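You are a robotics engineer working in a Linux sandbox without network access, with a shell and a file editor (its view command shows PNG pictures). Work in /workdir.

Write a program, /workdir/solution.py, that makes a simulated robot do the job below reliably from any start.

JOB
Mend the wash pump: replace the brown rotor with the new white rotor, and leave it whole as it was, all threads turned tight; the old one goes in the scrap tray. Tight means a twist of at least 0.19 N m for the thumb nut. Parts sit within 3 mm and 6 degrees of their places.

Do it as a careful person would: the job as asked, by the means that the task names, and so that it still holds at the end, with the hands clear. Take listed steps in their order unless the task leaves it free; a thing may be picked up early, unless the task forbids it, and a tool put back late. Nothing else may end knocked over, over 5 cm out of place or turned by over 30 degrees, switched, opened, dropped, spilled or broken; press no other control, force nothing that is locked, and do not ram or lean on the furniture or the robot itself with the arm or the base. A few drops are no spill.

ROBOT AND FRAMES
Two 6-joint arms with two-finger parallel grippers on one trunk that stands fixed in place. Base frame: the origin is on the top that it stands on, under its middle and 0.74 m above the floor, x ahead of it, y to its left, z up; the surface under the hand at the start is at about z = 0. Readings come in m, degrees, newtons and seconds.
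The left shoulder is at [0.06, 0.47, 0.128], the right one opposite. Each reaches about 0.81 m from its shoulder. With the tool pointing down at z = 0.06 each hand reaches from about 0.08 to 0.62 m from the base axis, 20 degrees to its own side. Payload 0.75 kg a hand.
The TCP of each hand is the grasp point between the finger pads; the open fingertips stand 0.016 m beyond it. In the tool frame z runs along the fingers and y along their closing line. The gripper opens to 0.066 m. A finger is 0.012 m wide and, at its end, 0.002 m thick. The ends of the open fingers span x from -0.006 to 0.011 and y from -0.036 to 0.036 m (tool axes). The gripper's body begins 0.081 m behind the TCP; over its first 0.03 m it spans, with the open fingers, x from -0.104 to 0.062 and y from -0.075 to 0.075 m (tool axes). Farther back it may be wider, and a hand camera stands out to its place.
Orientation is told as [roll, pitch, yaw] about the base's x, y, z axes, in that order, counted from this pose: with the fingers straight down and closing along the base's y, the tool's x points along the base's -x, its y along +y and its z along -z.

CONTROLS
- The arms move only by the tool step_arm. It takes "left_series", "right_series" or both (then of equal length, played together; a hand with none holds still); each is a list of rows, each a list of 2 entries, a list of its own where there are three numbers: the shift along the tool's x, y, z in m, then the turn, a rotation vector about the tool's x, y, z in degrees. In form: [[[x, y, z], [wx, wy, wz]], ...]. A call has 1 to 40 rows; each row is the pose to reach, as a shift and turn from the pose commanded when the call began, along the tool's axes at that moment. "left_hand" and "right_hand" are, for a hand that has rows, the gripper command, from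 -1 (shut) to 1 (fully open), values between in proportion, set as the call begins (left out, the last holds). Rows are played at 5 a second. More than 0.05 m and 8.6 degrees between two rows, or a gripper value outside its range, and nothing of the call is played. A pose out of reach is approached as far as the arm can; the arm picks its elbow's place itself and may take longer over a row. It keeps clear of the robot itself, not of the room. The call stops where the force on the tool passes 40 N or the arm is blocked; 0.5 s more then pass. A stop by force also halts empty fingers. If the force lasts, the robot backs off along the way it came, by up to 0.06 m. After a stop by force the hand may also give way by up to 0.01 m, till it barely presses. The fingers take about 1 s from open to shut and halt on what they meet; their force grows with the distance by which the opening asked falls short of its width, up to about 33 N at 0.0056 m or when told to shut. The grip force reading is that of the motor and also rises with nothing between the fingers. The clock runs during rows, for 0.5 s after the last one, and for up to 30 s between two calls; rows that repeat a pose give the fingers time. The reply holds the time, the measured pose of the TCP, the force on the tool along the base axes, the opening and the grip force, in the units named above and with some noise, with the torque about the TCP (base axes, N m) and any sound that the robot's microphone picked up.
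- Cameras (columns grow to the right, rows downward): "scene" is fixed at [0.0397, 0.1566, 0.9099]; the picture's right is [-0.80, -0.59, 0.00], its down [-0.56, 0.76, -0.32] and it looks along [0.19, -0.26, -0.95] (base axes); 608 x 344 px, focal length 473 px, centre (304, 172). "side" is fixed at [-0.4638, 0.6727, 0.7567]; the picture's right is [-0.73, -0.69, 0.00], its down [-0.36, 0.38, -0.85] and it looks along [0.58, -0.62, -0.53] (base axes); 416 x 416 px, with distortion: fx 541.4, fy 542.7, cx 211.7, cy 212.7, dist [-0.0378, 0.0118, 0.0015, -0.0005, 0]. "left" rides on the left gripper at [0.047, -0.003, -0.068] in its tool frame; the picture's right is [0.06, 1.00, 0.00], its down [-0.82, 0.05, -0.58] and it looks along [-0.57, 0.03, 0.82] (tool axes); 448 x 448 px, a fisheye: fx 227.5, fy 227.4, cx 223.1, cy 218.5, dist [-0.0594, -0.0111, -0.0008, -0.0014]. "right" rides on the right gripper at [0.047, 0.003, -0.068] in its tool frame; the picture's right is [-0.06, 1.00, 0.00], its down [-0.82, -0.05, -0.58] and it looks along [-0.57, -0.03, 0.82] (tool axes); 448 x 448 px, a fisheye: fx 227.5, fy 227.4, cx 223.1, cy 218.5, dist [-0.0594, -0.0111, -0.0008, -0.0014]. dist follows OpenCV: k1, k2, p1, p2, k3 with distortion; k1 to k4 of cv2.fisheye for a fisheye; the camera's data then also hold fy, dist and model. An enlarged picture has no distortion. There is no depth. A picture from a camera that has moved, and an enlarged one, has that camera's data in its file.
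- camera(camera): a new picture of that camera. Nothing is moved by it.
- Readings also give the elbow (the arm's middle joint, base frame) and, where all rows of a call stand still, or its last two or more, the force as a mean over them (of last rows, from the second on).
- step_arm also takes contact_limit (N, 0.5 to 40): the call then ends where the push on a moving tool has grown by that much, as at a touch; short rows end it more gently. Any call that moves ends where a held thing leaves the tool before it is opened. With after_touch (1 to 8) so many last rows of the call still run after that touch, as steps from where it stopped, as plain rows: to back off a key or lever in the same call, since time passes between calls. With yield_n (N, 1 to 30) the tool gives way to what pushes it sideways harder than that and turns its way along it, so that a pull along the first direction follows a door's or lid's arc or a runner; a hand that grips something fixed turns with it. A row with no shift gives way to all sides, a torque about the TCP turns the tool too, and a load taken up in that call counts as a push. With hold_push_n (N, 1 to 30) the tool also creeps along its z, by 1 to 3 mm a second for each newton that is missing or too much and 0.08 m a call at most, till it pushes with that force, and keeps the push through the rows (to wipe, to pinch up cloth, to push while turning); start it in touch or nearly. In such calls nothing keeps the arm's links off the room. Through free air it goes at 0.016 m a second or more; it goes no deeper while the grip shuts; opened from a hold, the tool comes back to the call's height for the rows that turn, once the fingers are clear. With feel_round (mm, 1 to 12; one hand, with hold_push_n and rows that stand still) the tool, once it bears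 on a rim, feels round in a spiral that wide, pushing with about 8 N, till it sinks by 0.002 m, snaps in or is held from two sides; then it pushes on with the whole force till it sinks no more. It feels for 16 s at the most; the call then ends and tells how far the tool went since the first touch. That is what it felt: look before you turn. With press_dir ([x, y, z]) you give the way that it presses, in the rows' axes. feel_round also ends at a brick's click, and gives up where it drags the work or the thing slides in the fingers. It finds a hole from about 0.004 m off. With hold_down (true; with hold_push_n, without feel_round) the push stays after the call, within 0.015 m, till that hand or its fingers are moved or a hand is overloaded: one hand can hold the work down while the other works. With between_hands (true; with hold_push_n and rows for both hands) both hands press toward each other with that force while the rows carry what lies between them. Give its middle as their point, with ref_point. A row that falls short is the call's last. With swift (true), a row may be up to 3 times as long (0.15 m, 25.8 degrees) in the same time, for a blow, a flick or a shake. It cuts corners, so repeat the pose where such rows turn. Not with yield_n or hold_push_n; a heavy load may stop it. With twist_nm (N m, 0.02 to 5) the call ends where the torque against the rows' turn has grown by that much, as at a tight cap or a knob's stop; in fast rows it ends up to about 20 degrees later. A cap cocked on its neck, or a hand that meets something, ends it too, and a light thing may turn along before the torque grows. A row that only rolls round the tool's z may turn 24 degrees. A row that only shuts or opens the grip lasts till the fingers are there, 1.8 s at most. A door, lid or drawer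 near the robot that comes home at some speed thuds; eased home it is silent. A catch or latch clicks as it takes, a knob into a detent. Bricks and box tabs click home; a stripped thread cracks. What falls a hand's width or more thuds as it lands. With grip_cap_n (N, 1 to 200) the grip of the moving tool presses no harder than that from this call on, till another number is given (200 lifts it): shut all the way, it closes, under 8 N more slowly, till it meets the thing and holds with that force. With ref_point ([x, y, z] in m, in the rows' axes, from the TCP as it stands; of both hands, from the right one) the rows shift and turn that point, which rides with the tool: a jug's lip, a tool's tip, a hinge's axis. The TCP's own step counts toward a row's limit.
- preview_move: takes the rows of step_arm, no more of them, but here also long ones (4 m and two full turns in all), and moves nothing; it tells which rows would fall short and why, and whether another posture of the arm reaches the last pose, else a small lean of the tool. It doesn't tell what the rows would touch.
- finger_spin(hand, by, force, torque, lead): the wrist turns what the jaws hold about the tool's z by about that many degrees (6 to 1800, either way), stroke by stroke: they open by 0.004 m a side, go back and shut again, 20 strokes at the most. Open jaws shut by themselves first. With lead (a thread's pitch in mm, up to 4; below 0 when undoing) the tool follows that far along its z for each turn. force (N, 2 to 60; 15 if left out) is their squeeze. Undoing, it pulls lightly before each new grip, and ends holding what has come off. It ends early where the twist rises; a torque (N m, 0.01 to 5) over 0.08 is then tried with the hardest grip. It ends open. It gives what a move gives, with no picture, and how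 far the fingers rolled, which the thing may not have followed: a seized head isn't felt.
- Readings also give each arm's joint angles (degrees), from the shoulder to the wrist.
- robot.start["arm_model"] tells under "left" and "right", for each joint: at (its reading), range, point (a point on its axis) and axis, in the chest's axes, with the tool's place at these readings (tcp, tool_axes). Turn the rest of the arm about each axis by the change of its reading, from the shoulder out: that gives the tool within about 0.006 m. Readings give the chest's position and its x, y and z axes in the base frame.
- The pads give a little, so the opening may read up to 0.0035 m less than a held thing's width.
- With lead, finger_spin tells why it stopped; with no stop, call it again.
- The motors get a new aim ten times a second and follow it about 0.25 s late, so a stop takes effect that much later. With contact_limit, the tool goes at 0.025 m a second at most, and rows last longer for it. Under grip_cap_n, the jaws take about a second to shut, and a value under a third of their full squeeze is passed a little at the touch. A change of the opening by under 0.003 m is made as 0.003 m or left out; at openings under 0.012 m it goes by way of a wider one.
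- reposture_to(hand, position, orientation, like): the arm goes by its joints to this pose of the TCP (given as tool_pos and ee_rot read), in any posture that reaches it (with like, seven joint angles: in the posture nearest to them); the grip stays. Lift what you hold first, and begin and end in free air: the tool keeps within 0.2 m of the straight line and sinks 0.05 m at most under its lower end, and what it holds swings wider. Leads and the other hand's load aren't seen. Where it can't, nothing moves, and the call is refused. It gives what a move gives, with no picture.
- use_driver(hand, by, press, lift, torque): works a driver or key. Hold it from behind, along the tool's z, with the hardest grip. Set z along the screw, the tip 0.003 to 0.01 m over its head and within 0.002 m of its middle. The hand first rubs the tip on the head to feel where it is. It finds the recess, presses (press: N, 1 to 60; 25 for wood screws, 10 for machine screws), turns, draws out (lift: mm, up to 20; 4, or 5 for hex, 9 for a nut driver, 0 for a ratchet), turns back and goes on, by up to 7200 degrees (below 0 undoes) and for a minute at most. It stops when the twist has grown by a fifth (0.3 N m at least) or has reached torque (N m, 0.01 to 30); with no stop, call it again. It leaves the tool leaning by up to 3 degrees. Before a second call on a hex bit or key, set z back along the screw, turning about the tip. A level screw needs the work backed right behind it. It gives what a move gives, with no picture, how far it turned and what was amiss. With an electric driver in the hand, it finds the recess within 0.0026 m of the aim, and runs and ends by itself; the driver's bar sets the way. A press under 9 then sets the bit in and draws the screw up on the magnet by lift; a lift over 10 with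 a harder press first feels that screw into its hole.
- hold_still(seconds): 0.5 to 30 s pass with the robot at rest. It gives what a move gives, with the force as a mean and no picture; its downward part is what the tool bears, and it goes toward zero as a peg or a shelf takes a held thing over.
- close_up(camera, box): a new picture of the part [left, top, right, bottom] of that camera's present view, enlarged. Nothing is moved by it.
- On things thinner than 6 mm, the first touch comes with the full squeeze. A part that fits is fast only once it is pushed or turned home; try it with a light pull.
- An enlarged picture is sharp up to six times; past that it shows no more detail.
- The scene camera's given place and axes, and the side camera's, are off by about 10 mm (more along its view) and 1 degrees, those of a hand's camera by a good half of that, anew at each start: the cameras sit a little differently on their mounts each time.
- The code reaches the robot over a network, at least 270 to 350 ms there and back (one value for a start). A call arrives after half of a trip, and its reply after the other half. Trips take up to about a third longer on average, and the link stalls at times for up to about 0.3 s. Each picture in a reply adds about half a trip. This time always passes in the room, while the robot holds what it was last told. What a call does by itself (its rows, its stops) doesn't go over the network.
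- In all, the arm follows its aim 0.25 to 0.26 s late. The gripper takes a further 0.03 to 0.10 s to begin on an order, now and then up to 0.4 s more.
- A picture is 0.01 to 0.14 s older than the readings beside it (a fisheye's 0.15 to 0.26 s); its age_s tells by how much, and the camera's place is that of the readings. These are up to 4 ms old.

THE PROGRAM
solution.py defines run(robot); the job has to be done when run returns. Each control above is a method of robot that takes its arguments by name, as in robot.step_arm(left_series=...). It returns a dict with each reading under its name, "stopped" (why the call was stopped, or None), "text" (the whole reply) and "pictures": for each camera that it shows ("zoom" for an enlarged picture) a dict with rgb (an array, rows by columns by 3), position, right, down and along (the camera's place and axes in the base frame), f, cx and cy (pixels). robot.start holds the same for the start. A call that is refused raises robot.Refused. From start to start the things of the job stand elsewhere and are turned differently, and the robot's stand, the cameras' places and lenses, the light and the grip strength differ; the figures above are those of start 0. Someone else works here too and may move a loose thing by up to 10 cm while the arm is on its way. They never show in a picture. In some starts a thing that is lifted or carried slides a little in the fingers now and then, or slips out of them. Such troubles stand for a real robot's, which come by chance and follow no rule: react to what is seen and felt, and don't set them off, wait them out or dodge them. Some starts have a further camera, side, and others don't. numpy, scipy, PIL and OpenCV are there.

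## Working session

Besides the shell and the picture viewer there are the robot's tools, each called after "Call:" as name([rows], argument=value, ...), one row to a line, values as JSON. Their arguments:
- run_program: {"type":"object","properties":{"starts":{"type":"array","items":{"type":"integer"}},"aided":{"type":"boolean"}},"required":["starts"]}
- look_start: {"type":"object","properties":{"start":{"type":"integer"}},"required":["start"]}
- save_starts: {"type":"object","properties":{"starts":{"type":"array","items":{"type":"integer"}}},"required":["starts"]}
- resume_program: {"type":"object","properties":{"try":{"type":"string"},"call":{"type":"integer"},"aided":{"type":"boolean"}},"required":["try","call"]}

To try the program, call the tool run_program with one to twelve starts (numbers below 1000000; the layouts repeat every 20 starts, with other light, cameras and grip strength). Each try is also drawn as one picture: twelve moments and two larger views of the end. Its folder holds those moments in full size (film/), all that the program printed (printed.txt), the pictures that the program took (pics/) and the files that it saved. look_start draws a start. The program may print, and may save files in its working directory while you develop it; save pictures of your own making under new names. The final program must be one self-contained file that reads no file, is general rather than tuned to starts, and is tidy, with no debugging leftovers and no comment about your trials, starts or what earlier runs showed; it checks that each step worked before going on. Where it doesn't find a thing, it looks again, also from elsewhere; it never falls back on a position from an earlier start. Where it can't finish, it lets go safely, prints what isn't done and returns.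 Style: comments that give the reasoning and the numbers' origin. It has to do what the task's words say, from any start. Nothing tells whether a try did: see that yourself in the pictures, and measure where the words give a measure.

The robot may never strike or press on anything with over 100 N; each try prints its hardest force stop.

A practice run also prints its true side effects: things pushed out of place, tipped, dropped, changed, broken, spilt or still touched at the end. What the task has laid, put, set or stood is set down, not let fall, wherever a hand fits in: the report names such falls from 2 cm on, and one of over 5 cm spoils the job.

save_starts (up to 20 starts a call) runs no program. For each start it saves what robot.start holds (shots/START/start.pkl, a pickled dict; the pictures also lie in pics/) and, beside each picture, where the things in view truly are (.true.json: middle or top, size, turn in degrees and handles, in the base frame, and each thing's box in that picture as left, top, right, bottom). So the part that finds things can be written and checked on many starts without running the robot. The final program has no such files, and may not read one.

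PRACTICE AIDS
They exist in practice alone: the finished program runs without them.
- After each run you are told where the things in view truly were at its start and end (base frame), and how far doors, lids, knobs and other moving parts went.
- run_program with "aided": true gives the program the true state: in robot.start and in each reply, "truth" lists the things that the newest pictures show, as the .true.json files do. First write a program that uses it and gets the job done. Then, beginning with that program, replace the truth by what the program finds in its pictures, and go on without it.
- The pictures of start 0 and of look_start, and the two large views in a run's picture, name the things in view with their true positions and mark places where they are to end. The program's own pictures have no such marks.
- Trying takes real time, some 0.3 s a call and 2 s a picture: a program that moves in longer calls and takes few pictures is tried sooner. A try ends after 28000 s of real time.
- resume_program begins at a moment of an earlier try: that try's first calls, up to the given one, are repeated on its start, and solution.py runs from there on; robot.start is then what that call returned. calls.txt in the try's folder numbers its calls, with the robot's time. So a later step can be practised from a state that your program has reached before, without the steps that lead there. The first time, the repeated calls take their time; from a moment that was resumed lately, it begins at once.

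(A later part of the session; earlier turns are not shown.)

```bash
cd /workdir && cat src/40_arm.py src/50_bench.py
```

```text
# ---------------------------------------------------------------------------
# The arms.
# ---------------------------------------------------------------------------

class Trouble(Exception):
    """A step has not worked."""


class Link:
    """The robot's calls, with the newest readings kept."""

    def __init__(self, robot):
        self.robot, self.readings = robot, robot.start

    def call(self, name, **arguments):
        reply = getattr(self.robot, name)(**arguments)
        if "left_tool_pos" in reply:
            self.readings = reply
        return reply


class Chain:
    """The arm as its motors report it. The third of the seven joints is a dummy."""

    JOINTS = [0, 1, 3, 4, 5, 6]

    def __init__(self, start, side):
        model, chest = start["arm_model"][side], 1000 * np.array(start["chest position"])
        self.at = np.array(model["at"])[self.JOINTS]
        self.range = np.array(model["range"])[self.JOINTS]
        self.points = 1000 * np.array(model["point"])[self.JOINTS] + chest
        self.axes = unit(np.array(model["axis"])[self.JOINTS])
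        self.home = pose(1000 * np.array(model["tcp"]) + chest, turn(turn_vector(np.array(model["tool_axes"]).T)))

    def solve(self, angles):
        """The tool's pose, and its shift and turn per degree of each joint."""
        link, points, axes = np.eye(4), [], []
        for point, axis, angle in zip(self.points, self.axes, angles - self.at):
            points.append(carry(link, point))
            axes.append(link[:3, :3] @ axis)
            spin = turn(axis * angle)
            link = link @ pose(point - spin @ point, spin)
        tool = link @ self.home
        return tool, np.vstack([np.radians(np.cross(axes, tool[:3, 3] - np.array(points))).T, np.array(axes).T])

    def angles_for(self, target, angles, tool_at=None):
        """Joint angles near the given ones that bring the tool to target, and the miss that is left."""
        for _ in range(30):
            tool, slopes = self.solve(angles)
            miss = gap(target, tool_at(angles) if tool_at else tool)
            if length(miss) < 0.003:
                break
            step = np.linalg.solve(slopes.T @ slopes + 0.002 * np.eye(6), slopes.T @ miss)
            angles = np.clip(angles + step * min(1, 25 / np.abs(step).max()), *self.range.T)
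        return angles, length(miss)


# How far each joint's command can change before friction lets it move (degrees).
DEAD_BAND = np.array([0.45, 0.8, -0.85, 0.25, 0.35, 0.4])
# A shake that dies away from twice the dead band leaves each joint in its middle.
WIGGLE = np.linspace(2.0, 0.55, 22) * (-1) ** np.arange(22)

# What is not known of an arm at first, one standard deviation: six joint offsets,
# the sag at shoulder and elbow, where it stands, how its camera sits about the
# fingertips, and a last trim that holds only near the newest picture.
DOUBTS = np.array([2.5, 0.6, 0.6, 3, 2, 2.5, 0.4, 0.3, 25, 25, 1.5,
                   0.3, 0.3, 0.4, 0.4, 0.4, 0.15, 0.5, 0.5, 0.5, 0.12, 0.12, 0.12])
TRIM = slice(17, 23)


class Arm:
    """One arm. Its poses are true ones, in the frame that the pump's plate fixes.

    The motors' readings are off by millimetres and degrees, but smoothly so. A
    Kalman filter learns the errors from each picture of the plate, and between
    pictures the corrected readings are good to a few tenths of a millimetre.
    """

    def __init__(self, link, side):
        self.link, self.side = link, side
        self.chain = Chain(link.robot.start, side)
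        first = link.robot.start["pictures"][side]
        self.grey = bench_grey(first["rgb"])
        self.lens = Picture(first, self.grey)
        self.told_mount = inverse(self.reported()) @ self.lens.told
        self.finger_mount = self.told_mount
        self.errors, self.covariance = np.zeros(len(DOUBTS)), np.diag(DOUBTS ** 2)
        self.aim = self.reported()   # the commanded pose, from which rows are counted
        self.droop = np.zeros(6)     # what to add to the joints' command so that they arrive
        self.held = None
        self.learnt = False

    # --- readings ---

    def reading(self, name):
        return self.link.readings[f"{self.side}_{name}"]

    def reported(self):
        axes = Rotation.from_euler("xyz", self.reading("ee_rot"), degrees=True).as_matrix()
        return pose(1000 * np.array(self.reading("tool_pos")), axes @ FINGERS_DOWN)

    def angles(self, reported=None):
        rounded = np.array(self.reading("joint angles"))[Chain.JOINTS]
        return self.chain.angles_for(self.reported() if reported is None else reported, rounded)[0]

    @property
    def width(self):
        return 1000 * self.reading("width")

    @property
    def tool(self):
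        return self.tool_at(self.angles())

    @property
    def shoulder(self):
        return self.chain.points[1] + self.errors[8:11]

    # --- the true arm ---

    def tool_at(self, angles, errors=None):
        errors = self.errors if errors is None else errors
        levers = self.chain.solve(angles)[1][2, 1:3] / 6   # about 1 at the usual reach
        tool = self.chain.solve(angles + errors[:6] + np.r_[0, errors[6:8] * levers, 0, 0, 0])[0]
        return bridged(shifted(tool, errors[8:11]), errors[TRIM])

    def mount(self, errors=None):
        """The camera's pose in the tool's frame."""
        errors = self.errors if errors is None else errors
        return pose((0, 0, TIP)) @ nudge(errors[11:17]) @ pose((0, 0, -TIP)) @ self.finger_mount

    def outward(self, place):
        """The bearing of a place from the shoulder: at that yaw the wrist is in the middle of its range."""
        return np.degrees(np.arctan2(place[1] - self.shoulder[1], place[0] - self.shoulder[0]))

    def wound(self, tool):
        """A tool's yaw, counted so that it never jumps within the wrist's range."""
        middle = self.outward(tool[:3, 3])
        return (yaw_of(swing(tool[:3, 2], -UP) @ tool[:3, :3]) - middle + 180) % 360 - 180 + middle

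    def angles_for(self, target):
        """Joint angles for a true pose."""
        swung = self.outward(target[:3, 3]) - self.outward(self.chain.home[:3, 3])
        seed = self.chain.at.copy()
        seed[0] += swung / self.chain.axes[0, 2]
        seed[5] += (self.wound(target) - yaw_of(self.chain.home) - swung) / np.sign(self.chain.axes[5, 2])
        angles, miss = self.chain.angles_for(target, seed, self.tool_at)
        if miss > 0.1:
            raise Trouble(f"a place is out of the {self.side} arm's reach")
        return angles

    def reaches(self, target):
        """Whether a pose can be taken with the elbow well bent and every joint off its stops."""
        wrist = length(carry(target, (0, 0, -105)) - self.shoulder)
        if not 170 < wrist < 588 or abs(self.wound(target) - self.outward(target[:3, 3])) > 158:
            return False
        try:
            angles = self.angles_for(target)
        except Trouble:
            return False
        return np.abs(angles[:, None] - self.chain.range).min() > 6

    def learn(self, picture, plate, fit):
        """Update the errors from a fit of the plate, whose pose is known."""
        self.errors[TRIM] = 0
        self.covariance[TRIM, :] = self.covariance[:, TRIM] = 0
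        self.covariance[TRIM, TRIM] = np.diag(DOUBTS[TRIM] ** 2)

        def miss(errors):
            camera = self.tool_at(picture.angles, errors) @ self.mount(errors)
            return six_of(inverse(fit.view) @ inverse(camera) @ plate.pose)

        noise = 2 * fit.covariance + np.diag([0.05, 0.05, 0.1, 0.03, 0.03, 0.03]) ** 2
        errors = self.errors
        for _ in range(3):
            now = miss(errors)
            slopes = np.stack([(miss(errors + 0.01 * e) - now) / 0.01 for e in np.eye(len(errors))], 1)
            gain = self.covariance @ slopes.T @ np.linalg.inv(slopes @ self.covariance @ slopes.T + noise)
            errors = self.errors - gain @ (now + slopes @ (self.errors - errors))
        self.errors, self.covariance = errors, self.covariance - gain @ slopes @ self.covariance
        self.learnt = True

    # --- the hand's camera ---

    def picture(self, points=None):
        """The whole fisheye view, or an enlargement that just holds the points."""
        if points is None:
            data = self.link.call("camera", camera=self.side)["pictures"][self.side]
            self.grey = bench_grey(data["rgb"])
        else:
            box = self.box_for(carry(inverse(self.tool @ self.mount()), points))
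            data = self.link.call("close_up", camera=self.side, box=box)["pictures"]["zoom"]
        picture = Picture(data, self.grey)
        picture.angles = self.angles(picture.told @ inverse(self.told_mount))
        picture.pose, picture.hand = self.tool_at(picture.angles) @ self.mount(), (self.mount(), self.width)
        return picture

    def box_for(self, points):
        """The fisheye box whose undistorted enlargement spans points in the camera's frame."""
        flat = np.clip(points[:, :2] / np.maximum(points[:, 2:], 1), -1.45, 1.45)
        middle, half = (flat.max(0) + flat.min(0)) / 2, max(np.ptp(flat, axis=0).max() / 2, 0.16)
        wanted = np.clip([middle - half, middle + half], -1.45, 1.45)
        box = self.lens.pixels(np.c_[wanted, [1, 1]])
        for _ in range(15):
            rim = np.stack(np.meshgrid(*np.linspace(*box, 5).T), -1).reshape(-1, 2)
            rays = self.lens.rays(rim)
            flat = rays[:, :2] / rays[:, 2:]
            spanned = np.array([flat.min(0), flat.max(0)])
            box += 0.5 * self.lens.focal * (np.arctan(wanted) - np.arctan(spanned))
        box[1] = np.maximum(box[1], box[0] + 20)
        return [int(v) for v in np.clip(np.rint(box), 0, self.lens.size).ravel()]

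    # --- moves ---

    def send(self, rows, **options):
        """Play rows of shift and turn, 5 a second. Tells why the call was stopped, if it was."""
        series = [[(row[:3] / 1000).tolist(), row[3:].tolist()] for row in rows]
        stopped = self.link.call("step_arm", **{f"{self.side}_series": series}, **options)["stopped"]
        self.aim = self.reported() if stopped else self.aim @ nudge(rows[-1])
        if self.held:
            self.held.pose = self.tool @ self.held.grip
        return stopped

    def play(self, commands, **options):
        stopped = self.send([six_of(inverse(self.aim) @ command) for command in commands], **options)
        if stopped:
            raise Trouble(f"the {self.side} arm was stopped: {stopped}")
        if self.held and self.width < 2 * self.held.radius - 8:
            raise Trouble(f"the {self.held.name} has slipped out of the fingers")

    def between(self, start, end, share):
        """A pose on the straight way; yaw and lean are blended apart, so that the wrist stays in its range."""
        leans = np.array([turn_vector(swing(-UP, tool[:3, 2])) for tool in (start, end)])
        weights = np.array([1 - share, share])
        level = pointing_down(weights @ [start[:3, 3], end[:3, 3]], weights @ [self.wound(start), self.wound(end)])
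        return bridged(level, np.r_[0, 0, 0, weights @ leans])

    def move(self, *targets, speed=130.0, spin=38.0):
        """Go through true poses in straight lines, to within the friction's few millimetres."""
        commands, last = [], self.aim
        for target in targets:
            end = self.chain.solve(self.angles_for(target) + self.droop)[0]
            step = gap(self.between(last, end, 0.1), last)
            count = int(np.ceil(50 * max(length(step[:3]) / speed, length(step[3:]) / spin) + 0.01))
            commands += [self.between(last, end, share) for share in np.arange(1, count + 1) / count] + [end]
            last = end
        for first in range(0, len(commands), 20):   # 20 rows turn by less than half a turn
            self.play(commands[first:first + 20])

    def shake_to(self, target, strength=1.0):
        """Go to a near pose with a dying shake, which undoes the joints' friction."""
        angles = self.angles_for(target)
        start = self.chain.angles_for(self.aim, self.angles())[0]
        end = angles + self.droop
        shares = np.minimum(1, np.arange(1, len(WIGGLE) + 2) / 8)
        commands = [self.chain.solve(start + share * (end - start) + strength * shake * DEAD_BAND)[0]
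                    for share, shake in zip(shares, np.r_[WIGGLE, 0])]
        self.play(commands)
        return angles - self.angles()

    def glide(self, target, speed=20.0):
        """A short straight move with the friction made up for: good to about a millimetre sideways."""
        angles = self.angles_for(target)
        start, end = self.chain.angles_for(self.aim, self.angles())[0], angles + self.droop
        way = length(self.chain.solve(end)[0][:3, 3] - self.aim[:3, 3])
        count = int(np.clip(2 * np.ceil(2.5 * way / speed), 4, 38))
        lead = 0.45 * np.abs(DEAD_BAND) * np.clip((end - start) / 0.15, -1, 1)
        path = [start + (end - start) * (k + 1) / count + lead + 0.7 * (-1) ** k * DEAD_BAND for k in range(count)]
        self.play([self.chain.solve(joints)[0] for joints in path + [end]])

    def settle(self, target, within=0.8, height=2.0, point=(0, 0, TIP), tries=7):
        """Bring a point of the tool to its place in free air; tells the sideways miss."""
        if length(gap(target, self.tool)) > 15:
            self.move(target)
        for attempt in range(tries):
            self.droop += (0.7 if attempt == 0 else 0.45) * self.shake_to(target)
            miss = carry(target, point) - carry(self.tool, point)
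            if length(miss[:2]) < within * (1 + 0.1 * attempt) and abs(miss[2]) < height * (1 + 0.1 * attempt):
                break
        return length(miss[:2])

    def jaws(self, width):
        """The argument that sets the opening; 0 shuts the fingers on what they meet, with about 33 N."""
        return {f"{self.side}_hand": float(np.clip(width / 33 - 1, -1, 1))}

    def fingers(self, width):
        if width == 0 or abs(width - self.width) > 3:
            self.send(np.zeros((6, 6)), **self.jaws(width))

    def roll(self, by, pace, width=None, rise=0.0, **options):
        """Turn the wrist alone, counterclockwise from above, by pace degrees a row; first set the fingers if asked."""
        shares = np.linspace(0, 1, int(np.ceil(abs(by) / pace)) + 1)[1:]
        if width is not None:
            shares, options = np.r_[np.zeros(4), shares], {**options, **self.jaws(width)}
        return self.send([share * np.array([0, 0, -rise, 0, 0, -by]) for share in shares], **options)


# ---------------------------------------------------------------------------
# What stands where on the bench.
# ---------------------------------------------------------------------------

CELL = 4.0
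CORNER = np.array([-200.0, -560.0])
GRID = np.dstack([*np.meshgrid(CORNER[0] + CELL * np.arange(230), CORNER[1] + CELL * np.arange(281), indexing="ij"),
                  np.zeros((230, 281))])


def disc(radius):
    size = int(np.ceil(radius / CELL))
    return (np.hypot(*np.mgrid[-size:size + 1, -size:size + 1]) <= radius / CELL).astype(np.uint8)


def mean_within(image, radius):
    return cv2.filter2D(image, -1, disc(radius) / np.float32(disc(radius).sum()))


def plan_of(picture, tint, height):
    """Where a colour lies, as a plan of the bench, for things at a height or a plan of heights."""
    values, seen = picture.read(picture.tint(tint), GRID + np.multiply.outer(height, UP))
    return values * seen


def find_pump(picture):
    """The plate's pose from its colours alone: the red coil with the long yellow label beside it."""
    marks = [("yellow", [(-67, y, 8) for y in np.arange(-46, 47, 4.0)], 1),
             ("yellow", [(-67, y, 8) for y in (-66, -60, 60, 66)] + [(-86, y, 0) for y in (-40, -20, 0, 20, 40)], -1),
             ("red", [(x, y, 42) for x in (-48, -42, -36) for y in (-18, -9, 0, 9, 18)], 1),
             ("red", [(x, y, 42) for x in (-58, -42) for y in (-27, 27)] + [(-62, 0, 42)], -1)]
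    places = GRID[mean_within(plan_of(picture, "red", 42), 12) > 0.35] * (1, 1, 0)
    tints = {name: picture.tint(name) for name in ("yellow", "red")}
    yaws = np.arange(-180, 180, 3.0)
    if not len(places):
        return None
    places = places[np.argsort(np.hypot(places[:, 0] - 250, places[:, 1]))[:1500]]
    scores = np.ones((len(yaws), len(places)))
    for row, yaw in zip(scores, yaws):
        for name, points, sign in marks:
            values, seen = picture.read(tints[name], places[:, None] + (np.array(points) + (42, 0, 0)) @ turn([0, 0, yaw]).T)
            row *= (values * seen).mean(1) if sign > 0 else 1 - (values * seen).mean(1)
    if scores.max() < 0.25:
        return None
    first = np.unravel_index(np.argmax(scores), scores.shape)
    turned = (yaws - yaws[first[0]] + 180) % 360 - 180
    good = (scores > 0.85 * scores.max()) & (np.abs(turned)[:, None] < 15) & (np.linalg.norm(places - places[first[1]], axis=1) < 15)
    rows, columns = np.nonzero(good)
    return upright(places[columns].mean(0), yaws[first[0]] + turned[rows].mean()) @ pose((42, 0, 0))


def find_tray(picture):
    """The middle of the tray's floor: the tray is the one large yellow thing, 150 x 110 mm."""
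    yellow = cv2.morphologyEx((plan_of(picture, "yellow", 25) > 0.5).astype(np.uint8), cv2.MORPH_CLOSE, disc(10))
    for contour in cv2.findContours(yellow, cv2.RETR_EXTERNAL, cv2.CHAIN_APPROX_SIMPLE)[0]:
        (column, row), sides, _ = cv2.minAreaRect(contour)
        if np.abs(CELL * (np.sort(sides) + 1) - (110, 150)).max() < 25 and cv2.contourArea(contour) > 0.6 * np.prod(sides):
            return np.r_[CORNER + CELL * np.array([row, column]), 4.0]
    return None


def find_leaflet(picture):
    """The leaflet's pose, from the bright paper along its foot and its sides. It faces the robot."""
    slope = np.array([np.sin(np.radians(27)), 0, np.cos(np.radians(27))])
    rim = np.array([(0, y, 0) for y in np.arange(-200, 201, 20)]
                   + [up * slope + (0, y, 0) for up in np.arange(15, 200, 30) for y in (-210, 210)])
    inward = np.array([slope if point[2] == 0 else (0, -np.sign(point[1]), 0) for point in rim])
    light = np.log(cv2.GaussianBlur(picture.mixes[..., LIGHT], (0, 0), 1.0) + 0.05)
    places = GRID[115:205, 80:222].reshape(-1, 3)
    best, most = None, 0.3
    for yaw in np.arange(-30, 30.1, 1.5):
        (paper, seen), (bench, _) = (picture.read(light, places[:, None] + (rim + step * inward) @ turn([0, 0, yaw]).T)
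                                     for step in (6, -6))
        scores = np.where(seen, np.clip((paper - bench) / 0.2, -1, 1), 0).mean(1)
        if scores.max() > most:
            best, most = upright(places[np.argmax(scores)], yaw), scores.max()
    return best


def spots_like(picture, part, tops):
    """Places where a patch of a part's colour and size lies on the bench or the pump, the likeliest first."""
    heights, radius = tops + part.heart, part.solids[0][4]
    plan = plan_of(picture, part.tints[0], heights)
    inner = mean_within(cv2.morphologyEx(plan, cv2.MORPH_CLOSE, disc(radius / 2)), 0.8 * radius)
    ring = np.rint(circle((0, 0, 0), (part.span + 14) / CELL, 1, count=12)[:, :2]).astype(int)
    ground = mean_within(np.maximum(plan_of(picture, "grey", heights), tops > 0) * (1 - plan), 5)
    scores = cv2.GaussianBlur(inner * np.mean([np.roll(ground, step, (0, 1)) for step in ring], 0) ** 2, (0, 0), 1.0)
    peaks = (scores == cv2.dilate(scores, disc(2 * radius))) & (scores > 0.08) & (inner > 0.2)
    spots = GRID[peaks] + np.outer(heights[peaks], UP)
    far = 0 if part.lost_at is None else np.linalg.norm((spots - part.lost_at)[:, :2], axis=1)
    return spots[np.argsort(-scores[peaks] / (1 + (far / 200) ** 2))]   # what falls bounces 150 mm at times


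def likely_poses(picture, part, spot, supports):
    """The few distinct poses whose silhouettes best cover a part's colours in an enlarged picture.

    The part is tried in every attitude, along the ray to the spot, resting at each height of supports.
    """
    size, reach = picture.size // 4, 14
    colour = cv2.resize(np.max([picture.tint(name) for name in part.tints], 0), size, interpolation=cv2.INTER_AREA)
    clear = picture.clear(picture.rays(4 * np.dstack(np.meshgrid(*map(np.arange, size))) + 1.5))
    target = np.pad((2 * colour - 1) * clear, reach)
    skin, eye, camera = part.skin() - part.heart * UP, picture.pose[:3, 3], inverse(picture.pose)
    trials = []
    for axes in part.attitudes():
        for height in supports - (skin @ axes[2]).min():
            trial = camera @ pose(eye + (spot - eye) * (height - eye[2]) / (spot - eye)[2], axes)
            shape = np.zeros(size[::-1], np.float32)
            for rim in np.split(np.int32(4 * (picture.pixels(carry(trial, skin)) - 1.5)), len(part.solids)):
                cv2.fillConvexPoly(shape, cv2.convexHull(rim), 1, shift=4)
            _, score, _, shift = cv2.minMaxLoc(cv2.matchTemplate(target, shape, cv2.TM_CCORR))
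            trials.append((score, trial, 4.0 * (np.array(shift) - reach)))
    poses, axes = [], [0, 2] if part.symmetry == 360 else [2]
    for _, trial, shift in sorted(trials, key=lambda trial: -trial[0]):
        place = length(trial[:3, 3]) * picture.rays(picture.pixels(trial[:3, 3]) + shift)
        guess = picture.pose @ pose(place, trial[:3, :3]) @ pose(-part.heart * UP)
        if all(np.abs(guess - other)[:3, axes].max() > 0.35 for other in poses):
            poses.append(guess)
        if len(poses) == 8:
            break
    return poses


class Bench:
    """The things whose shapes are known, and a map of whatever else is in the way."""

    def __init__(self, things):
        self.things = things
        self.bare, self.clutter = np.zeros((2, *GRID.shape[:2]), bool)
        self.heights = np.zeros(GRID.shape[:2])

    def known(self, ignore=()):
        return [thing for thing in self.things if thing.pose is not None and thing not in ignore]

    def hides(self, points, eye, ignore=(), margin=1.0):
        covered = np.zeros(len(points), bool)
        for thing in self.known(ignore):
            local = carry(inverse(thing.pose), np.vstack([eye, points]))
            solids = [(*spine, radius + margin, low, high) for *spine, radius, low, high in thing.solids]
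            covered |= hidden(local[1:], local[0], solids)
        return covered

    def tops(self):
        """A plan of the heights of the things on which a part could come to lie."""
        tops = np.zeros(GRID.shape[:2], np.float32)
        for thing in self.known():
            near = np.linalg.norm(GRID - thing.pose[:3, 3] * (1, 1, 0), axis=-1) < min(thing.span, 110)
            for height in range(6, 120, 4):
                inside = distances(carry(inverse(thing.pose), GRID[near] + height * UP), thing.solids) < 0
                tops[near] = np.maximum(tops[near], inside * (height + 2))
        return tops

    def survey(self, picture):
        """Map what a wide picture shows within some 50 degrees of straight down."""
        eye = picture.pose[:3, 3]
        slope = np.abs(cv2.GaussianBlur(picture.mixes[..., LIGHT], (0, 0), 0.8) - cv2.GaussianBlur(picture.mixes[..., LIGHT], (0, 0), 2.5))
        plain, seen = picture.read(picture.tint("grey") * (slope < 0.06), GRID)
        seen &= np.linalg.norm(GRID - eye, axis=-1) < 1.6 * eye[2]
        shown = ~self.hides(GRID[seen], eye, margin=5)
        self.bare[seen], self.clutter[seen] = shown & (plain[seen] > 0.5), shown & (plain[seen] <= 0.5)
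        # The tray and the block, the only other things about, are 30 mm high.
        self.heights = 30.0 * cv2.morphologyEx(self.clutter.astype(np.uint8), cv2.MORPH_OPEN, np.ones((2, 2), np.uint8))

    def room(self, arm, tool, width, ignore=(), load=None):
        """The least gap between a hand, with the points of its load, and everything else."""
        local = hand_points(width)
        points, pads = carry(tool, local), np.where(local[:, 2] < -55, 8.0, 0.0)
        wrist = carry(tool, (0, 0, -170))
        forearm = np.linspace(wrist, np.r_[arm.shoulder[:2], wrist[2]], 40)[:24]
        points, pads = np.vstack([points, forearm]), np.r_[pads, np.full(len(forearm), 55.0)]
        if load is not None:
            points, pads = np.vstack([points, carry(tool, load)]), np.r_[pads, np.zeros(len(load))]
        cells = np.clip(np.rint((points[:, :2] - CORNER) / CELL).astype(int), 0, np.array(GRID.shape[:2]) - 1)
        gaps = points[:, 2] - self.heights[cells[:, 0], cells[:, 1]]
        for thing in self.known(ignore):
            near = np.linalg.norm(points[:, :2] - thing.pose[:2, 3], axis=1) < thing.span + 80
            if near.any():
                gaps[near] = np.minimum(gaps[near], distances(carry(inverse(thing.pose), points[near]), thing.solids))
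        return (gaps - pads).min()

    def free_places(self, part, near):
        """Places of bare bench with room for a part and the fingers, the nearest first."""
        taken = cv2.morphologyEx((~self.bare).astype(np.uint8), cv2.MORPH_OPEN, np.ones((2, 2), np.uint8))
        places = GRID[::4, ::4][CELL * cv2.distanceTransform(1 - taken, cv2.DIST_L2, 3)[::4, ::4] > part.span + 15]
        for thing in self.known([part]):
            places = places[distances(carry(inverse(thing.pose), places + 5 * UP), thing.solids) > part.span + 35]
        return places[np.argsort(np.linalg.norm(places[:, :2] - near[:2], axis=1))]
```

```bash
cd /workdir && cat src/60_job.py
```

```text
# ---------------------------------------------------------------------------
# Looking and moving about.
# ---------------------------------------------------------------------------

SPINS = [0] + [sign * spin for spin in range(15, 181, 15) for sign in (1, -1)][:-1]
LEANS = (0, 12, 24, -12, 35, -24)
ROOM = 4.0   # the gap that is enough for a careful move; a quick one keeps four times that


def raised(tool, by):
    return shifted(tool, by * UP)


def box_about(place, half):
    return np.asarray(place) + half * np.array([[x, y, 0] for x in (-1, 1) for y in (-1, 1)])


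class Crew:
    """Both arms and what they know of the bench. One arm works while the other waits at its side."""

    def __init__(self, robot):
        self.link = Link(robot)
        self.left, self.right = Arm(self.link, "left"), Arm(self.link, "right")
        self.plate, self.motor = Plate("plate"), Motor("motor")
        self.mast = Thing("mast", np.eye(4))
        self.mast.solids = [(0, 0, 0, 0, 52, 0, 60), (0, 0, 0, 0, 22, 60, 900)]
        self.leaflet = Leaflet("leaflet")
        self.bench = Bench([self.plate, self.motor, self.mast, self.leaflet])
        self.working = None

    # --- moving ---

    def room(self, arm, tool, width=None, ignore=(), loaded=True):
        load = carry(arm.held.grip, arm.held.skin()) if arm.held and loaded else None
        return self.bench.room(arm, tool, width or arm.width, [arm.held, *ignore], load)

    def choose(self, arm, tools, width=None, ignore=(), lift=0.0, enough=ROOM):
        """The first of some poses that is in reach and has room, or else the roomiest; and its room."""
        best, most = None, -np.inf
        for tool in tools:
            room = self.room(arm, tool, width, ignore, loaded=False)
            if room > most + 0.5 and arm.reaches(tool) and (not lift or arm.reaches(raised(tool, lift))):
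                best, most = tool, room
                if room >= enough:
                    break
        return best, most

    def travel(self, arm, target):
        """Go up, across and down, no higher than needed. Round the mast the way leads nearer the shoulder."""
        def above(tool, height, nearer):
            tool = raised(tool, max(0.0, height - tool[2, 3]))
            inward = unit((arm.shoulder - tool[:3, 3]) * (1, 1, 0))
            for step in range(nearer, 300, 20):
                if arm.reaches(shifted(tool, step * inward)):
                    return shifted(tool, step * inward)
            return tool

        def tightest(start, end):
            count = 2 + int(max(length(gap(end, start)[:3]) / 12, abs(arm.wound(end) - arm.wound(start)) / 8))
            return min(self.room(arm, arm.between(start, end, share)) for share in np.linspace(0, 1, count))

        start, best, most = arm.tool, None, -np.inf
        wanted = min(4 * ROOM, max(ROOM, min(self.room(arm, raised(tool, 60)) for tool in (start, target)) - 2))
        floor = max(start[2, 3], target[2, 3])
        for nearer, height in [(nearer, floor + extra) for nearer in (0, 60, 140) for extra in (0, 25, 50, 80, 120, 170)]:
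            route = [above(start, height, 0), above(start, height, nearer), above(target, height, nearer), above(target, height, 0)]
            room = min(tightest(*leg) for leg in zip(route, route[1:]))
            if room > most + 1:
                best, most = route, room
            if room >= wanted:
                break
        if most < -ROOM:
            raise Trouble(f"the {arm.side} arm has no clear way")
        route = [start] + best + [target]
        arm.move(*[end for before, end in zip(route, route[1:]) if length(gap(end, before)) > 2 or end is target])

    def rest_pose(self, arm):
        return pointing_down((arm.shoulder[0] + 240, arm.shoulder[1], 240))

    def use(self, arm):
        if self.working not in (None, arm):
            self.travel(self.working, self.rest_pose(self.working))
        self.working = arm
        if not arm.learnt:
            self.calibrate(arm)
        return arm

    def look_at(self, arm, place, height=150.0, aside=35.0, spin=0):
        """Bring the camera over a place: a little short of it, so that the sides of things show too."""
        def tools():
            for lean in LEANS:
                for offset in SPINS[:13] if lean else SPINS:
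                    ahead = turn([0, 0, arm.outward(place) + spin + offset])
                    axes = ahead @ turn([0, -lean, 0]) @ FINGERS_DOWN
                    eye = place + ahead @ turn([0, -lean, 0]) @ (-aside, 0, height)
                    yield pose(eye - axes @ arm.mount()[:3, 3], axes)

        tool, room = self.choose(arm, tools(), enough=4 * ROOM)
        if room < 0:
            raise Trouble(f"the {arm.side} hand cannot get over a place to look at it")
        if not arm.held:
            arm.fingers(66)
        self.travel(arm, tool)

    # --- looking ---

    def fit(self, arm, picture, thing, guess, slack, reach=0, depths=(0,)):
        """Fit a thing's outline, less what the fingers and the other things hide of it."""
        def outline(view):
            eye = inverse(view)[:3, 3]
            rows = thing.outline(eye)
            rows = rows[~behind_fingers(carry(arm.mount() @ view, np.vstack([eye, rows[:, :3]])), arm.width)]
            in_room = carry(guess, np.vstack([eye, rows[:, :3]]))
            return rows[~self.bench.hides(in_room[1:], in_room[0], [thing, self.plate], 0.5)]

        fit = best_fit(picture, outline, inverse(picture.pose) @ guess, slack, reach, depths, thing.rough)
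        fit.pose = picture.pose @ thing.refined(picture, fit.view)
        return fit

    def sight(self, arm, thing, slack, reach=25, depths=(0,), least=0.5):
        """Look closely at a thing where it should be, and note where it is. Tells whether it is there."""
        picture = arm.picture(carry(thing.pose, thing.skin(5)))
        fit = self.fit(arm, picture, thing, thing.pose, slack, reach, depths)
        if fit.share < least or fit.count < 15:
            return False
        thing.pose = fit.pose
        return True

    def see_plate(self, arm, guess=None):
        """Correct the arm's idea of its pose by the plate. Tells whether the plate was seen well."""
        guess = self.plate.pose if guess is None else guess
        picture = arm.picture(carry(guess, box_about((0, 0, 8), 78)))
        fit = self.fit(arm, picture, self.plate, guess, [15, 15, 15, 4, 4, 4], 60, (0, -10, 10, -20, 20))
        if fit.share < 0.6 or fit.count < 50:
            return False
        arm.learn(picture, self.plate, fit)
        return True

    def see_pump(self, arm):
        self.see_plate(arm)
        self.sight(arm, self.motor, [0.7, 0.7, 0.1, 0.05, 0.05, 0.8], 0)

    def survey(self, arm):
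        picture = arm.picture()
        self.bench.survey(picture)
        return picture

    def scene_picture(self):
        data = self.link.call("camera", camera="scene")["pictures"]["scene"]
        picture = Picture(data, bench_grey(data["rgb"]))
        if self.leaflet.pose is None:
            self.leaflet.pose = find_leaflet(picture)
        return picture

    def wide_pictures(self):
        """Ever more views of the bench: the working hand's, the fixed camera's, then both hands' from on high."""
        if self.working:
            yield self.survey(self.working)
            self.travel(self.working, self.rest_pose(self.working))
        yield self.scene_picture()
        for x, y in ((250, 200), (250, -200), (280, 20), (80, 230), (80, -230)):
            arm = self.left if y > 0 else self.right
            if self.plate.pose is not None:
                self.use(arm)
            elif self.working:
                self.travel(self.working, self.rest_pose(self.working))
            self.working = arm
            self.look_at(arm, np.array([x, y, 0.0]), 330, 0)
            yield self.survey(arm)

    def set_up(self):
        """Move the arms out of the fixed camera's view and find the pump, which fixes the frame."""
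        for arm in (self.left, self.right):
            arm.fingers(66)
            arm.move(shifted(self.rest_pose(arm), max(0.0, arm.tool[2, 3] - 240) * UP), self.rest_pose(arm))
        for picture in self.wide_pictures():
            self.plate.pose = self.motor.pose = find_pump(picture)
            if self.plate.pose is not None:
                return
        raise Trouble("the pump is nowhere to be seen")

    def calibrate(self, arm):
        """Find where the camera sits on the hand, then learn the arm's errors from views of the plate."""
        for turned in (0, 60, -60, 120):
            self.travel(arm, self.rest_pose(arm) @ upright((0, 0, 0), turned))
            picture = arm.picture(carry(arm.tool, [(x, y, TIP - 5) for x in (-15, 20) for y in (-50, 50)]))
            fit = best_fit(picture, lambda view: finger_outline(arm.width), inverse(arm.told_mount),
                           [8, 8, 8, 0.5, 0.5, 0.5], 60, (0, -8, 8, -16, 16))
            if fit.share > 0.75:
                arm.finger_mount = inverse(fit.view)
                break
        else:
            raise Trouble(f"the {arm.side} camera does not show the fingers")
        views = 0
        for height, aside, spin in ((290, 40, 0), (230, 110, 0), (240, 10, 70), (240, 10, -70), (300, 80, 40), (200, 40, 0)):
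            if views < 4:
                self.look_at(arm, self.plate.pose[:3, 3], height, aside, spin)
                views += self.see_plate(arm, None if arm.learnt else find_pump(arm.picture()))
                if arm.learnt:
                    self.survey(arm)
        if views < 2:
            raise Trouble(f"the {arm.side} camera does not show the pump's plate")
        self.mast.pose = pose(np.mean([each.errors[8:11] for each in (self.left, self.right) if each.learnt], axis=0))
```

```bash
cd /workdir && cat src/70_mend.py
```

```text
# ---------------------------------------------------------------------------
# The job.
# ---------------------------------------------------------------------------

STROKE = 300.0    # of the wrist's 340 degrees
PITCH = 1.0       # the studs are M6
NUT_DOWN = 90.0   # the height of a nut's foot on the housing
NUT_WAIST = 3.0   # on a stud the fingertips go this near a nut's foot: the pads are wider farther up
TIGHT = 0.3       # N m: the 0.19 asked for, and three times the noise of the reading


class Repair(Crew):

    def __init__(self, robot):
        super().__init__(robot)
        self.nuts = [Nut("first thumb nut"), Nut("second thumb nut")]
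        self.housing, self.ring = Housing("housing"), Ring("diffuser ring")
        self.old_rotor, self.new_rotor = Rotor("brown rotor", "tan"), Rotor("white rotor", "white", "black")
        self.bench.things += self.nuts + [self.housing, self.ring, self.old_rotor, self.new_rotor]
        self.tray = None
        self.drag = []   # the wrist's torque readings after turning freely: its own friction
        for nut, stud in zip(self.nuts, STUDS):
            nut.stud = stud

    # --- finding parts ---

    def seat_of(self, part):
        return self.motor.pose @ pose((0, getattr(part, "stud", 0), part.seat))

    def on_pump(self, part):
        return np.abs(carry(inverse(self.plate.pose), part.middle)[:2]).max() < 70 and part.middle[2] > 45

    def arm_for(self, part, place):
        if part is self.new_rotor:
            return min((self.left, self.right), key=lambda arm: length(arm.shoulder - place))
        return self.right if part is self.old_rotor else self.left

    def recheck(self, arm, part):
        if self.on_pump(part):
            self.see_pump(arm)
        return self.sight(arm, part, [4, 4, 3, 1, 1, 4], depths=(0, -5, 5))

    def identify(self, arm, part, place):
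        """Whether the patch of colour near a place is the part; if so its pose is noted."""
        self.look_at(arm, place, 160)
        wide = arm.picture()
        spots = [spot for spot in spots_like(wide, part) if length(spot - place) < 45]
        if not spots:
            return False
        picture = arm.picture(box_about(spots[0], part.span + 18))
        guesses = [upright(spots[0] * (1, 1, 0), yaw) for yaw in (range(0, 360, 20) if part.symmetry == 360 else [0])]
        fits = [self.fit(arm, picture, part, guess, [8, 8, 4, 1, 1, 10], 50) for guess in guesses]
        fit = max(fits, key=lambda fit: fit.share)
        if fit.share < 0.55:
            return False
        part.pose = fit.pose
        self.bench.survey(wide)
        return True

    def find(self, part):
        """Look for a part where it was last seen, then all over the bench. Gives the arm that is over it."""
        if part.pose is not None:
            arm = self.use(self.arm_for(part, part.middle))
            self.look_at(arm, carry(part.pose, (0, 0, part.height)))
            if self.recheck(arm, part):
                if not self.on_pump(part):
                    self.survey(arm)
                return arm
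            part.pose = None
        tried = []
        for picture in self.wide_pictures():
            spots = [spot for spot in spots_like(picture, part) if all(length(spot - old) > 20 for old in tried)]
            spots = [spot for spot in spots if not self.bench.hides(spot[None], picture.pose[:3, 3], [self.plate], 3)[0]]
            for spot in [spot for spot in spots if length(self.arm_for(part, spot).shoulder - spot) < 680][:3]:
                arm = self.use(self.arm_for(part, spot))
                tried.append(spot)
                if self.identify(arm, part, spot):
                    return arm
        raise Trouble(f"the {part.name} is nowhere to be seen")

    # --- picking up and setting down ---

    def opening(self, part):
        return min(66.0, 2 * part.radius + 11)

    def poses_for(self, arm, part, goal, hold, exact, wound=0.0):
        """The tool's poses that bring a part to a goal; unless exact, at any spin of the part."""
        if exact:
            return [goal @ hold]
        natural = arm.outward(goal[:3, 3]) + wound - arm.wound(goal @ hold)
        return [goal @ upright((0, 0, 0), natural + spin) @ hold for spin in SPINS]

    def plan_hold(self, arm, part, goal):
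        """How to take a part so that the hand has room both where it is and where it has to go."""
        best, most = None, -ROOM
        width, lift = self.opening(part), part.entry + 35
        natural = arm.outward(part.middle) - yaw_of(part.pose)
        spins = [0, 180, 30, -30, 150, -150, 90, -90] if part is self.housing else [natural + spin for spin in SPINS]
        for lean in LEANS:
            for spin in spins:
                hold = part.hold(lean, spin)
                room = self.choose(arm, [part.level @ hold], width, [part], lift)[1]
                if goal is not None and room > most:
                    room = min(room, self.choose(arm, self.poses_for(arm, part, goal, hold, part.symmetry), width, [part], lift)[1])
                if room > most + 0.5:
                    best, most = part.level @ hold, room
                if most >= ROOM:
                    return best
        if best is None:
            raise Trouble(f"there is no room to take the {part.name}")
        return best

    def straddle(self, arm, part, tool):
        """Bring the open fingers round a part, with a last look on the way in case it has been moved."""
        over = raised(tool, part.height - part.waist + 16)
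        arm.fingers(self.opening(part))
        self.travel(arm, over)
        arm.settle(over, 2.5, 4)
        before = part.middle
        if not self.recheck(arm, part):
            raise Trouble(f"the {part.name} is no longer where it was")
        tool = shifted(tool, part.middle - before)
        arm.glide(tool)
        arm.settle(tool)

    def grasp(self, arm, part):
        arm.fingers(0)
        if abs(arm.width - 2 * part.radius + 0.8) > 2.5:
            raise Trouble(f"the fingers have not closed on the {part.name}")
        arm.held, part.grip = part, inverse(arm.tool) @ part.pose

    def lift(self, arm, part):
        """Draw a part straight up till it is free of its guides, and see how it sits in the fingers."""
        start = arm.tool
        for height in (12, part.entry + 22) if self.on_pump(part) else (25,):
            arm.glide(raised(start, height))
            if arm.tool[2, 3] < start[2, 3] + height - 9:
                arm.glide(start)
                self.release(arm, part)
                raise Trouble(f"the {part.name} does not come free")
        self.feel(arm)

    def feel(self, arm):
        """Measure how the held part sits in the fingers, where it may have slid."""
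        part = arm.held
        if not self.sight(arm, part, [2, 2, 4, 3, 3, 2], 40, (0, 6, 12)):
            return False
        part.grip = inverse(arm.tool) @ part.pose
        return True

    def release(self, arm, part):
        arm.held = None
        arm.fingers(self.opening(part))
        arm.glide(raised(arm.tool, part.height - part.waist + 18), 30)

    def set_down(self, arm, tool):
        """Lower the held part to where the tool's pose puts it on a flat top, and let go."""
        part = arm.held
        goal = tool @ part.grip
        self.travel(arm, raised(tool, 35))
        self.feel(arm)
        tool = goal @ inverse(part.grip)
        arm.move(raised(tool, 14), speed=60)
        arm.settle(raised(tool, 10), 3, 2.5)
        arm.glide(raised(tool, -4), 12)
        if part.pose[2, 3] > goal[2, 3] + 7:
            raise Trouble(f"something is in the way under the {part.name}")
        self.release(arm, part)

    def parking(self, arm):
        """The middle of where parts are put down: between the pump and this arm's shoulder."""
        pump = self.plate.pose[:3, 3]
        return pump + 170 * unit((arm.shoulder + (150, 0, 0) - pump) * (1, 1, 0))

    def park(self, arm):
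        """Stand the held part on bare bench."""
        part = arm.held
        for place in self.bench.free_places(part, self.parking(arm))[:60]:
            goal = upright(place, yaw_of(part.pose))
            tools = self.poses_for(arm, part, goal, inverse(part.grip), False)
            tools = [goal @ inverse(part.grip)] + ([] if part.symmetry else tools[:5])
            tool, room = self.choose(arm, tools, self.opening(part), lift=60)
            if tool is not None and room >= min(ROOM, carry(tool, (0, 0, TIP))[2] - 2):
                return self.set_down(arm, tool)
        raise Trouble(f"there is no free place for the {part.name}")

    def seat(self, arm, wound=0.0):
        """Lower the held part into the pump, with the wrist wound as asked where the part's spin is free."""
        part = arm.held
        options = self.poses_for(arm, part, self.seat_of(part), inverse(part.grip), part.symmetry, wound)
        tool, room = self.choose(arm, options, self.opening(part), lift=part.entry + 35)
        if room < -ROOM:
            raise Trouble(f"the {part.name} cannot be put in as it is held")
        spin = yaw_of(inverse(self.seat_of(part)) @ tool @ part.grip)
        self.travel(arm, raised(tool, part.entry + 32))
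        for attempt in range(6):
            arm.settle(raised(tool, part.entry + 32), 3, 4)
            if not self.feel(arm):
                raise Trouble(f"the {part.name} sits badly in the fingers")
            self.see_pump(arm)
            goal = self.seat_of(part) @ upright((0, 0, 0), spin)
            tool = goal @ inverse(part.grip)
            arm.glide(raised(tool, part.entry + 5))
            arm.settle(raised(tool, part.entry + 3), 0.35, 1.5, part.grip[:3, 3])
            for height, allowed in ((part.entry - 8.5, 4.0), (-2.5, 4.5))[:1 if part.entry < 10 else 2]:
                arm.glide(raised(tool, height), 10)
                arm.shake_to(raised(tool, height))
                self.feel(arm)
                note("down", part.name, gap(part.pose, goal))
                if part.pose[2, 3] > goal[2, 3] + height + allowed:
                    break
            else:
                return
            arm.glide(raised(tool, part.entry + 32))
        raise Trouble(f"the {part.name} does not go in")

    def scrap(self, arm):
        """Stand the held part in the middle of the tray."""
        part = arm.held
        for picture in self.wide_pictures():
            self.tray = find_tray(picture)
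            if self.tray is not None:
                break
        else:
            raise Trouble("the scrap tray is nowhere to be seen")
        self.use(arm)
        tool, room = self.choose(arm, self.poses_for(arm, part, upright(self.tray), inverse(part.grip), False), lift=60)
        self.set_down(arm, tool)

    # --- the nuts ---

    def at_nut(self, nut, yaw):
        return pointing_down(nut.pose[:3, 3] + (NUT_WAIST + TIP) * UP, yaw)

    def straddle_nut(self, arm, nut, way):
        """Bring the open fingers round a nut on its stud, ready for a stroke: way is 1 to undo, -1 to do up."""
        self.straddle(arm, nut, self.at_nut(nut, arm.outward(nut.middle) - way * STROKE / 2))

    def stroke(self, arm, nut, way, pace, **options):
        """Turn the nut as far as the wrist goes and look how high it is. Tells whether a twist ended the stroke."""
        by = arm.outward(nut.middle) + way * STROKE / 2 - arm.wound(arm.tool)
        by = way * np.clip(way * by, 1, 36 * pace)
        stopped = arm.roll(by, pace, 0, PITCH * by / 360, **options)
        if abs(arm.width - 2 * nut.radius + 0.8) > 2.5 or not self.sight(arm, nut, [1, 1, 2, 0.3, 0.3, 1], 0):
            raise Trouble(f"the fingers have lost the {nut.name}")
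        if way < 0 and not stopped:
            self.drag.append(arm.reading("torque")[2])
        note("stroke", way, pace, bool(stopped), nut.pose[2, 3], carry(inverse(arm.tool), nut.middle), arm.reading("torque")[2])
        return stopped

    def swing_back(self, arm, nut, way):
        """Let go and turn back for the next stroke; the joints' friction lets the hand creep, so centre it anew."""
        arm.held = None
        yaw = arm.outward(nut.middle) - way * STROKE / 2
        arm.roll(yaw - arm.wound(arm.tool), 23, self.opening(nut))
        miss = gap(self.at_nut(nut, yaw), arm.tool)
        if length(miss[:2]) > 1.5 or abs(miss[2]) > 2.5:
            arm.settle(self.at_nut(nut, yaw), 1.0, 2.2)

    def unscrew(self, arm, nut):
        """Turn a nut up till it is off its thread, with a stroke to spare, and keep hold of it."""
        self.straddle_nut(arm, nut, 1)
        spare = 0
        for _ in range(14):
            self.stroke(arm, nut, 1, 10 if nut.pose[2, 3] < NUT_DOWN + 0.8 else 23)
            spare += nut.pose[2, 3] > nut.seat - 0.8
            if spare > 2:
                return self.grasp(arm, nut)
            self.swing_back(arm, nut, 1)
        raise Trouble(f"the {nut.name} does not come undone")

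    def tighten(self, arm, nut):
        """The last few degrees. Tells whether the twist, less the wrist's friction, has reached TIGHT.

        A nut that stands fast rolls out of the fingers unless it lies in the middle of the pads.
        """
        arm.fingers(self.opening(nut))
        yaw = max(arm.wound(arm.tool), arm.outward(nut.middle) - STROKE / 2 + 90)
        arm.settle(self.at_nut(nut, yaw) @ pose((-PAD_MIDDLE, 0, 0)))
        arm.fingers(0)
        if arm.roll(-45, 3, twist_nm=0.7 * TIGHT):
            for _ in range(8):
                arm.roll(-3, 1.5)   # the twist grows by 0.012 N m a degree
                nut.twist = arm.reading("torque")[2] - np.median(self.drag or [0.1])
                note("twist", nut.twist, arm.wound(arm.tool) - yaw, arm.width, carry(inverse(arm.tool), nut.middle))
                if nut.twist >= TIGHT:
                    return True
        return False

    def screw_down(self, arm, nut):
        """Turn a nut down its stud, slowly near the end, where a late stop would tear the fingers off it."""
        for _ in range(18):
            low = nut.pose[2, 3] < NUT_DOWN + 1.8
            if self.stroke(arm, nut, -1, 8 if low else 23, twist_nm=0.07 if low else 0.15) and low:
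                arm.held = None
                if self.tighten(arm, nut):
                    return self.release(arm, nut)
            self.swing_back(arm, nut, -1)
        raise Trouble(f"the {nut.name} does not come tight")

    # --- the steps ---

    def back_off(self, arm):
        """After trouble: forget a part that is gone, and get the hand up into free air."""
        if arm.held and arm.width < 2 * arm.held.radius - 8:
            arm.held.pose, arm.held = None, None
        if not arm.held:
            arm.fingers(min(66, max(arm.width + 11, 36)))
        if arm.tool[2, 3] < 170:
            arm.glide(raised(arm.tool, 40), 30)

    def persist(self, attempt):
        """Repeat an attempt till it tells that its aim is reached, or till one trouble keeps coming back."""
        troubles = []
        for _ in range(12):
            try:
                if attempt():
                    return
            except Trouble as trouble:
                troubles.append(str(trouble))
                if troubles.count(str(trouble)) > 2:
                    raise
                print(f"{trouble}; trying again")
                if self.working:
                    self.back_off(self.working)
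        raise Trouble("twelve attempts have failed")

    def take(self, arm, part, goal=None):
        if isinstance(part, Nut) and self.on_pump(part):
            self.unscrew(arm, part)
        else:
            self.straddle(arm, part, self.plan_hold(arm, part, goal))
            self.grasp(arm, part)
        self.lift(arm, part)

    def move_part(self, part, done, put, goal=None):
        """One attempt to bring a part somewhere. Tells whether it was there already."""
        if not self.working.held:
            arm = self.find(part)
            if done(part):
                return True
            self.take(arm, part, goal)
        put(self.working)
        return False

    def take_off(self, part):
        return self.move_part(part, lambda part: not self.on_pump(part), self.park)

    def throw_away(self, part):
        return self.move_part(part, lambda part: self.tray is not None and length((part.middle - self.tray)[:2]) < 45, self.scrap)

    def seated(self, part):
        off = six_of(inverse(self.seat_of(part)) @ part.pose)
        note("check", part.name, off)
        return length(off[:2]) < 2 and off[2] < 2.5 and tilt_of(part.pose) < 3

    def put_in(self, part):
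        def put(arm):
            self.seat(arm)
            self.release(arm, part)

        return self.move_part(part, self.seated, put, self.seat_of(part))

    def screw_on(self, nut):
        arm = self.working
        if not arm.held:
            arm = self.find(nut)
            if self.seated(nut):
                self.straddle_nut(arm, nut, -1)
            else:
                self.take(arm, nut, self.seat_of(nut))
        if arm.held:
            self.seat(arm, STROKE / 2)
        self.screw_down(arm, nut)
        return True

    def check_tight(self, nut):
        """The second nut draws the housing down further, which can slacken the first."""
        arm = self.find(nut)
        self.straddle(arm, nut, self.at_nut(nut, arm.outward(nut.middle)) @ pose((-PAD_MIDDLE, 0, 0)))
        tight = self.tighten(arm, nut)
        self.release(arm, nut)
        return tight

    def prepare(self):
        self.set_up()
        for part in (self.housing, self.ring, self.old_rotor):
            part.pose = self.seat_of(part)
        for nut in self.nuts:
            nut.pose = raised(self.seat_of(nut), NUT_DOWN - nut.seat)
        return True

    def find_room(self):
        arm = self.use(self.left)
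        self.look_at(arm, self.parking(arm), 330, 0)
        self.see_plate(arm)
        return self.survey(arm)

    def leave(self):
        self.travel(self.working, self.rest_pose(self.working))
        return True

    def steps(self):
        """The job in the leaflet's order: what is to be done, and an attempt at it."""
        return ([("find the pump", self.prepare), ("find the white rotor", partial(self.find, self.new_rotor)),
                 ("find bare bench for the parts", self.find_room)]
                + [(f"take off the {part.name}", partial(self.take_off, part)) for part in self.nuts + [self.housing, self.ring]]
                + [("put the brown rotor in the scrap tray", partial(self.throw_away, self.old_rotor))]
                + [(f"put in the {part.name}", partial(self.put_in, part)) for part in (self.new_rotor, self.ring, self.housing)]
                + [(f"screw on the {nut.name}", partial(self.screw_on, nut)) for nut in self.nuts]
                + [(f"check that the {nut.name} is tight", partial(self.check_tight, nut)) for nut in self.nuts[:1]]
                + [("take the hands away", self.leave)])


def run(robot):
    repair = Repair(robot)
    steps = repair.steps()
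    try:
        while steps:
            repair.persist(steps[0][1])
            steps.pop(0)
    except (Trouble, robot.Refused) as trouble:
        print(f"Stopped, since {trouble}. Not done: {', '.join(name for name, _ in steps)}.")
    else:
        print("The pump is mended; twist on the nuts: " + " and ".join(f"{nut.twist:.2f} N m" for nut in repair.nuts))
```

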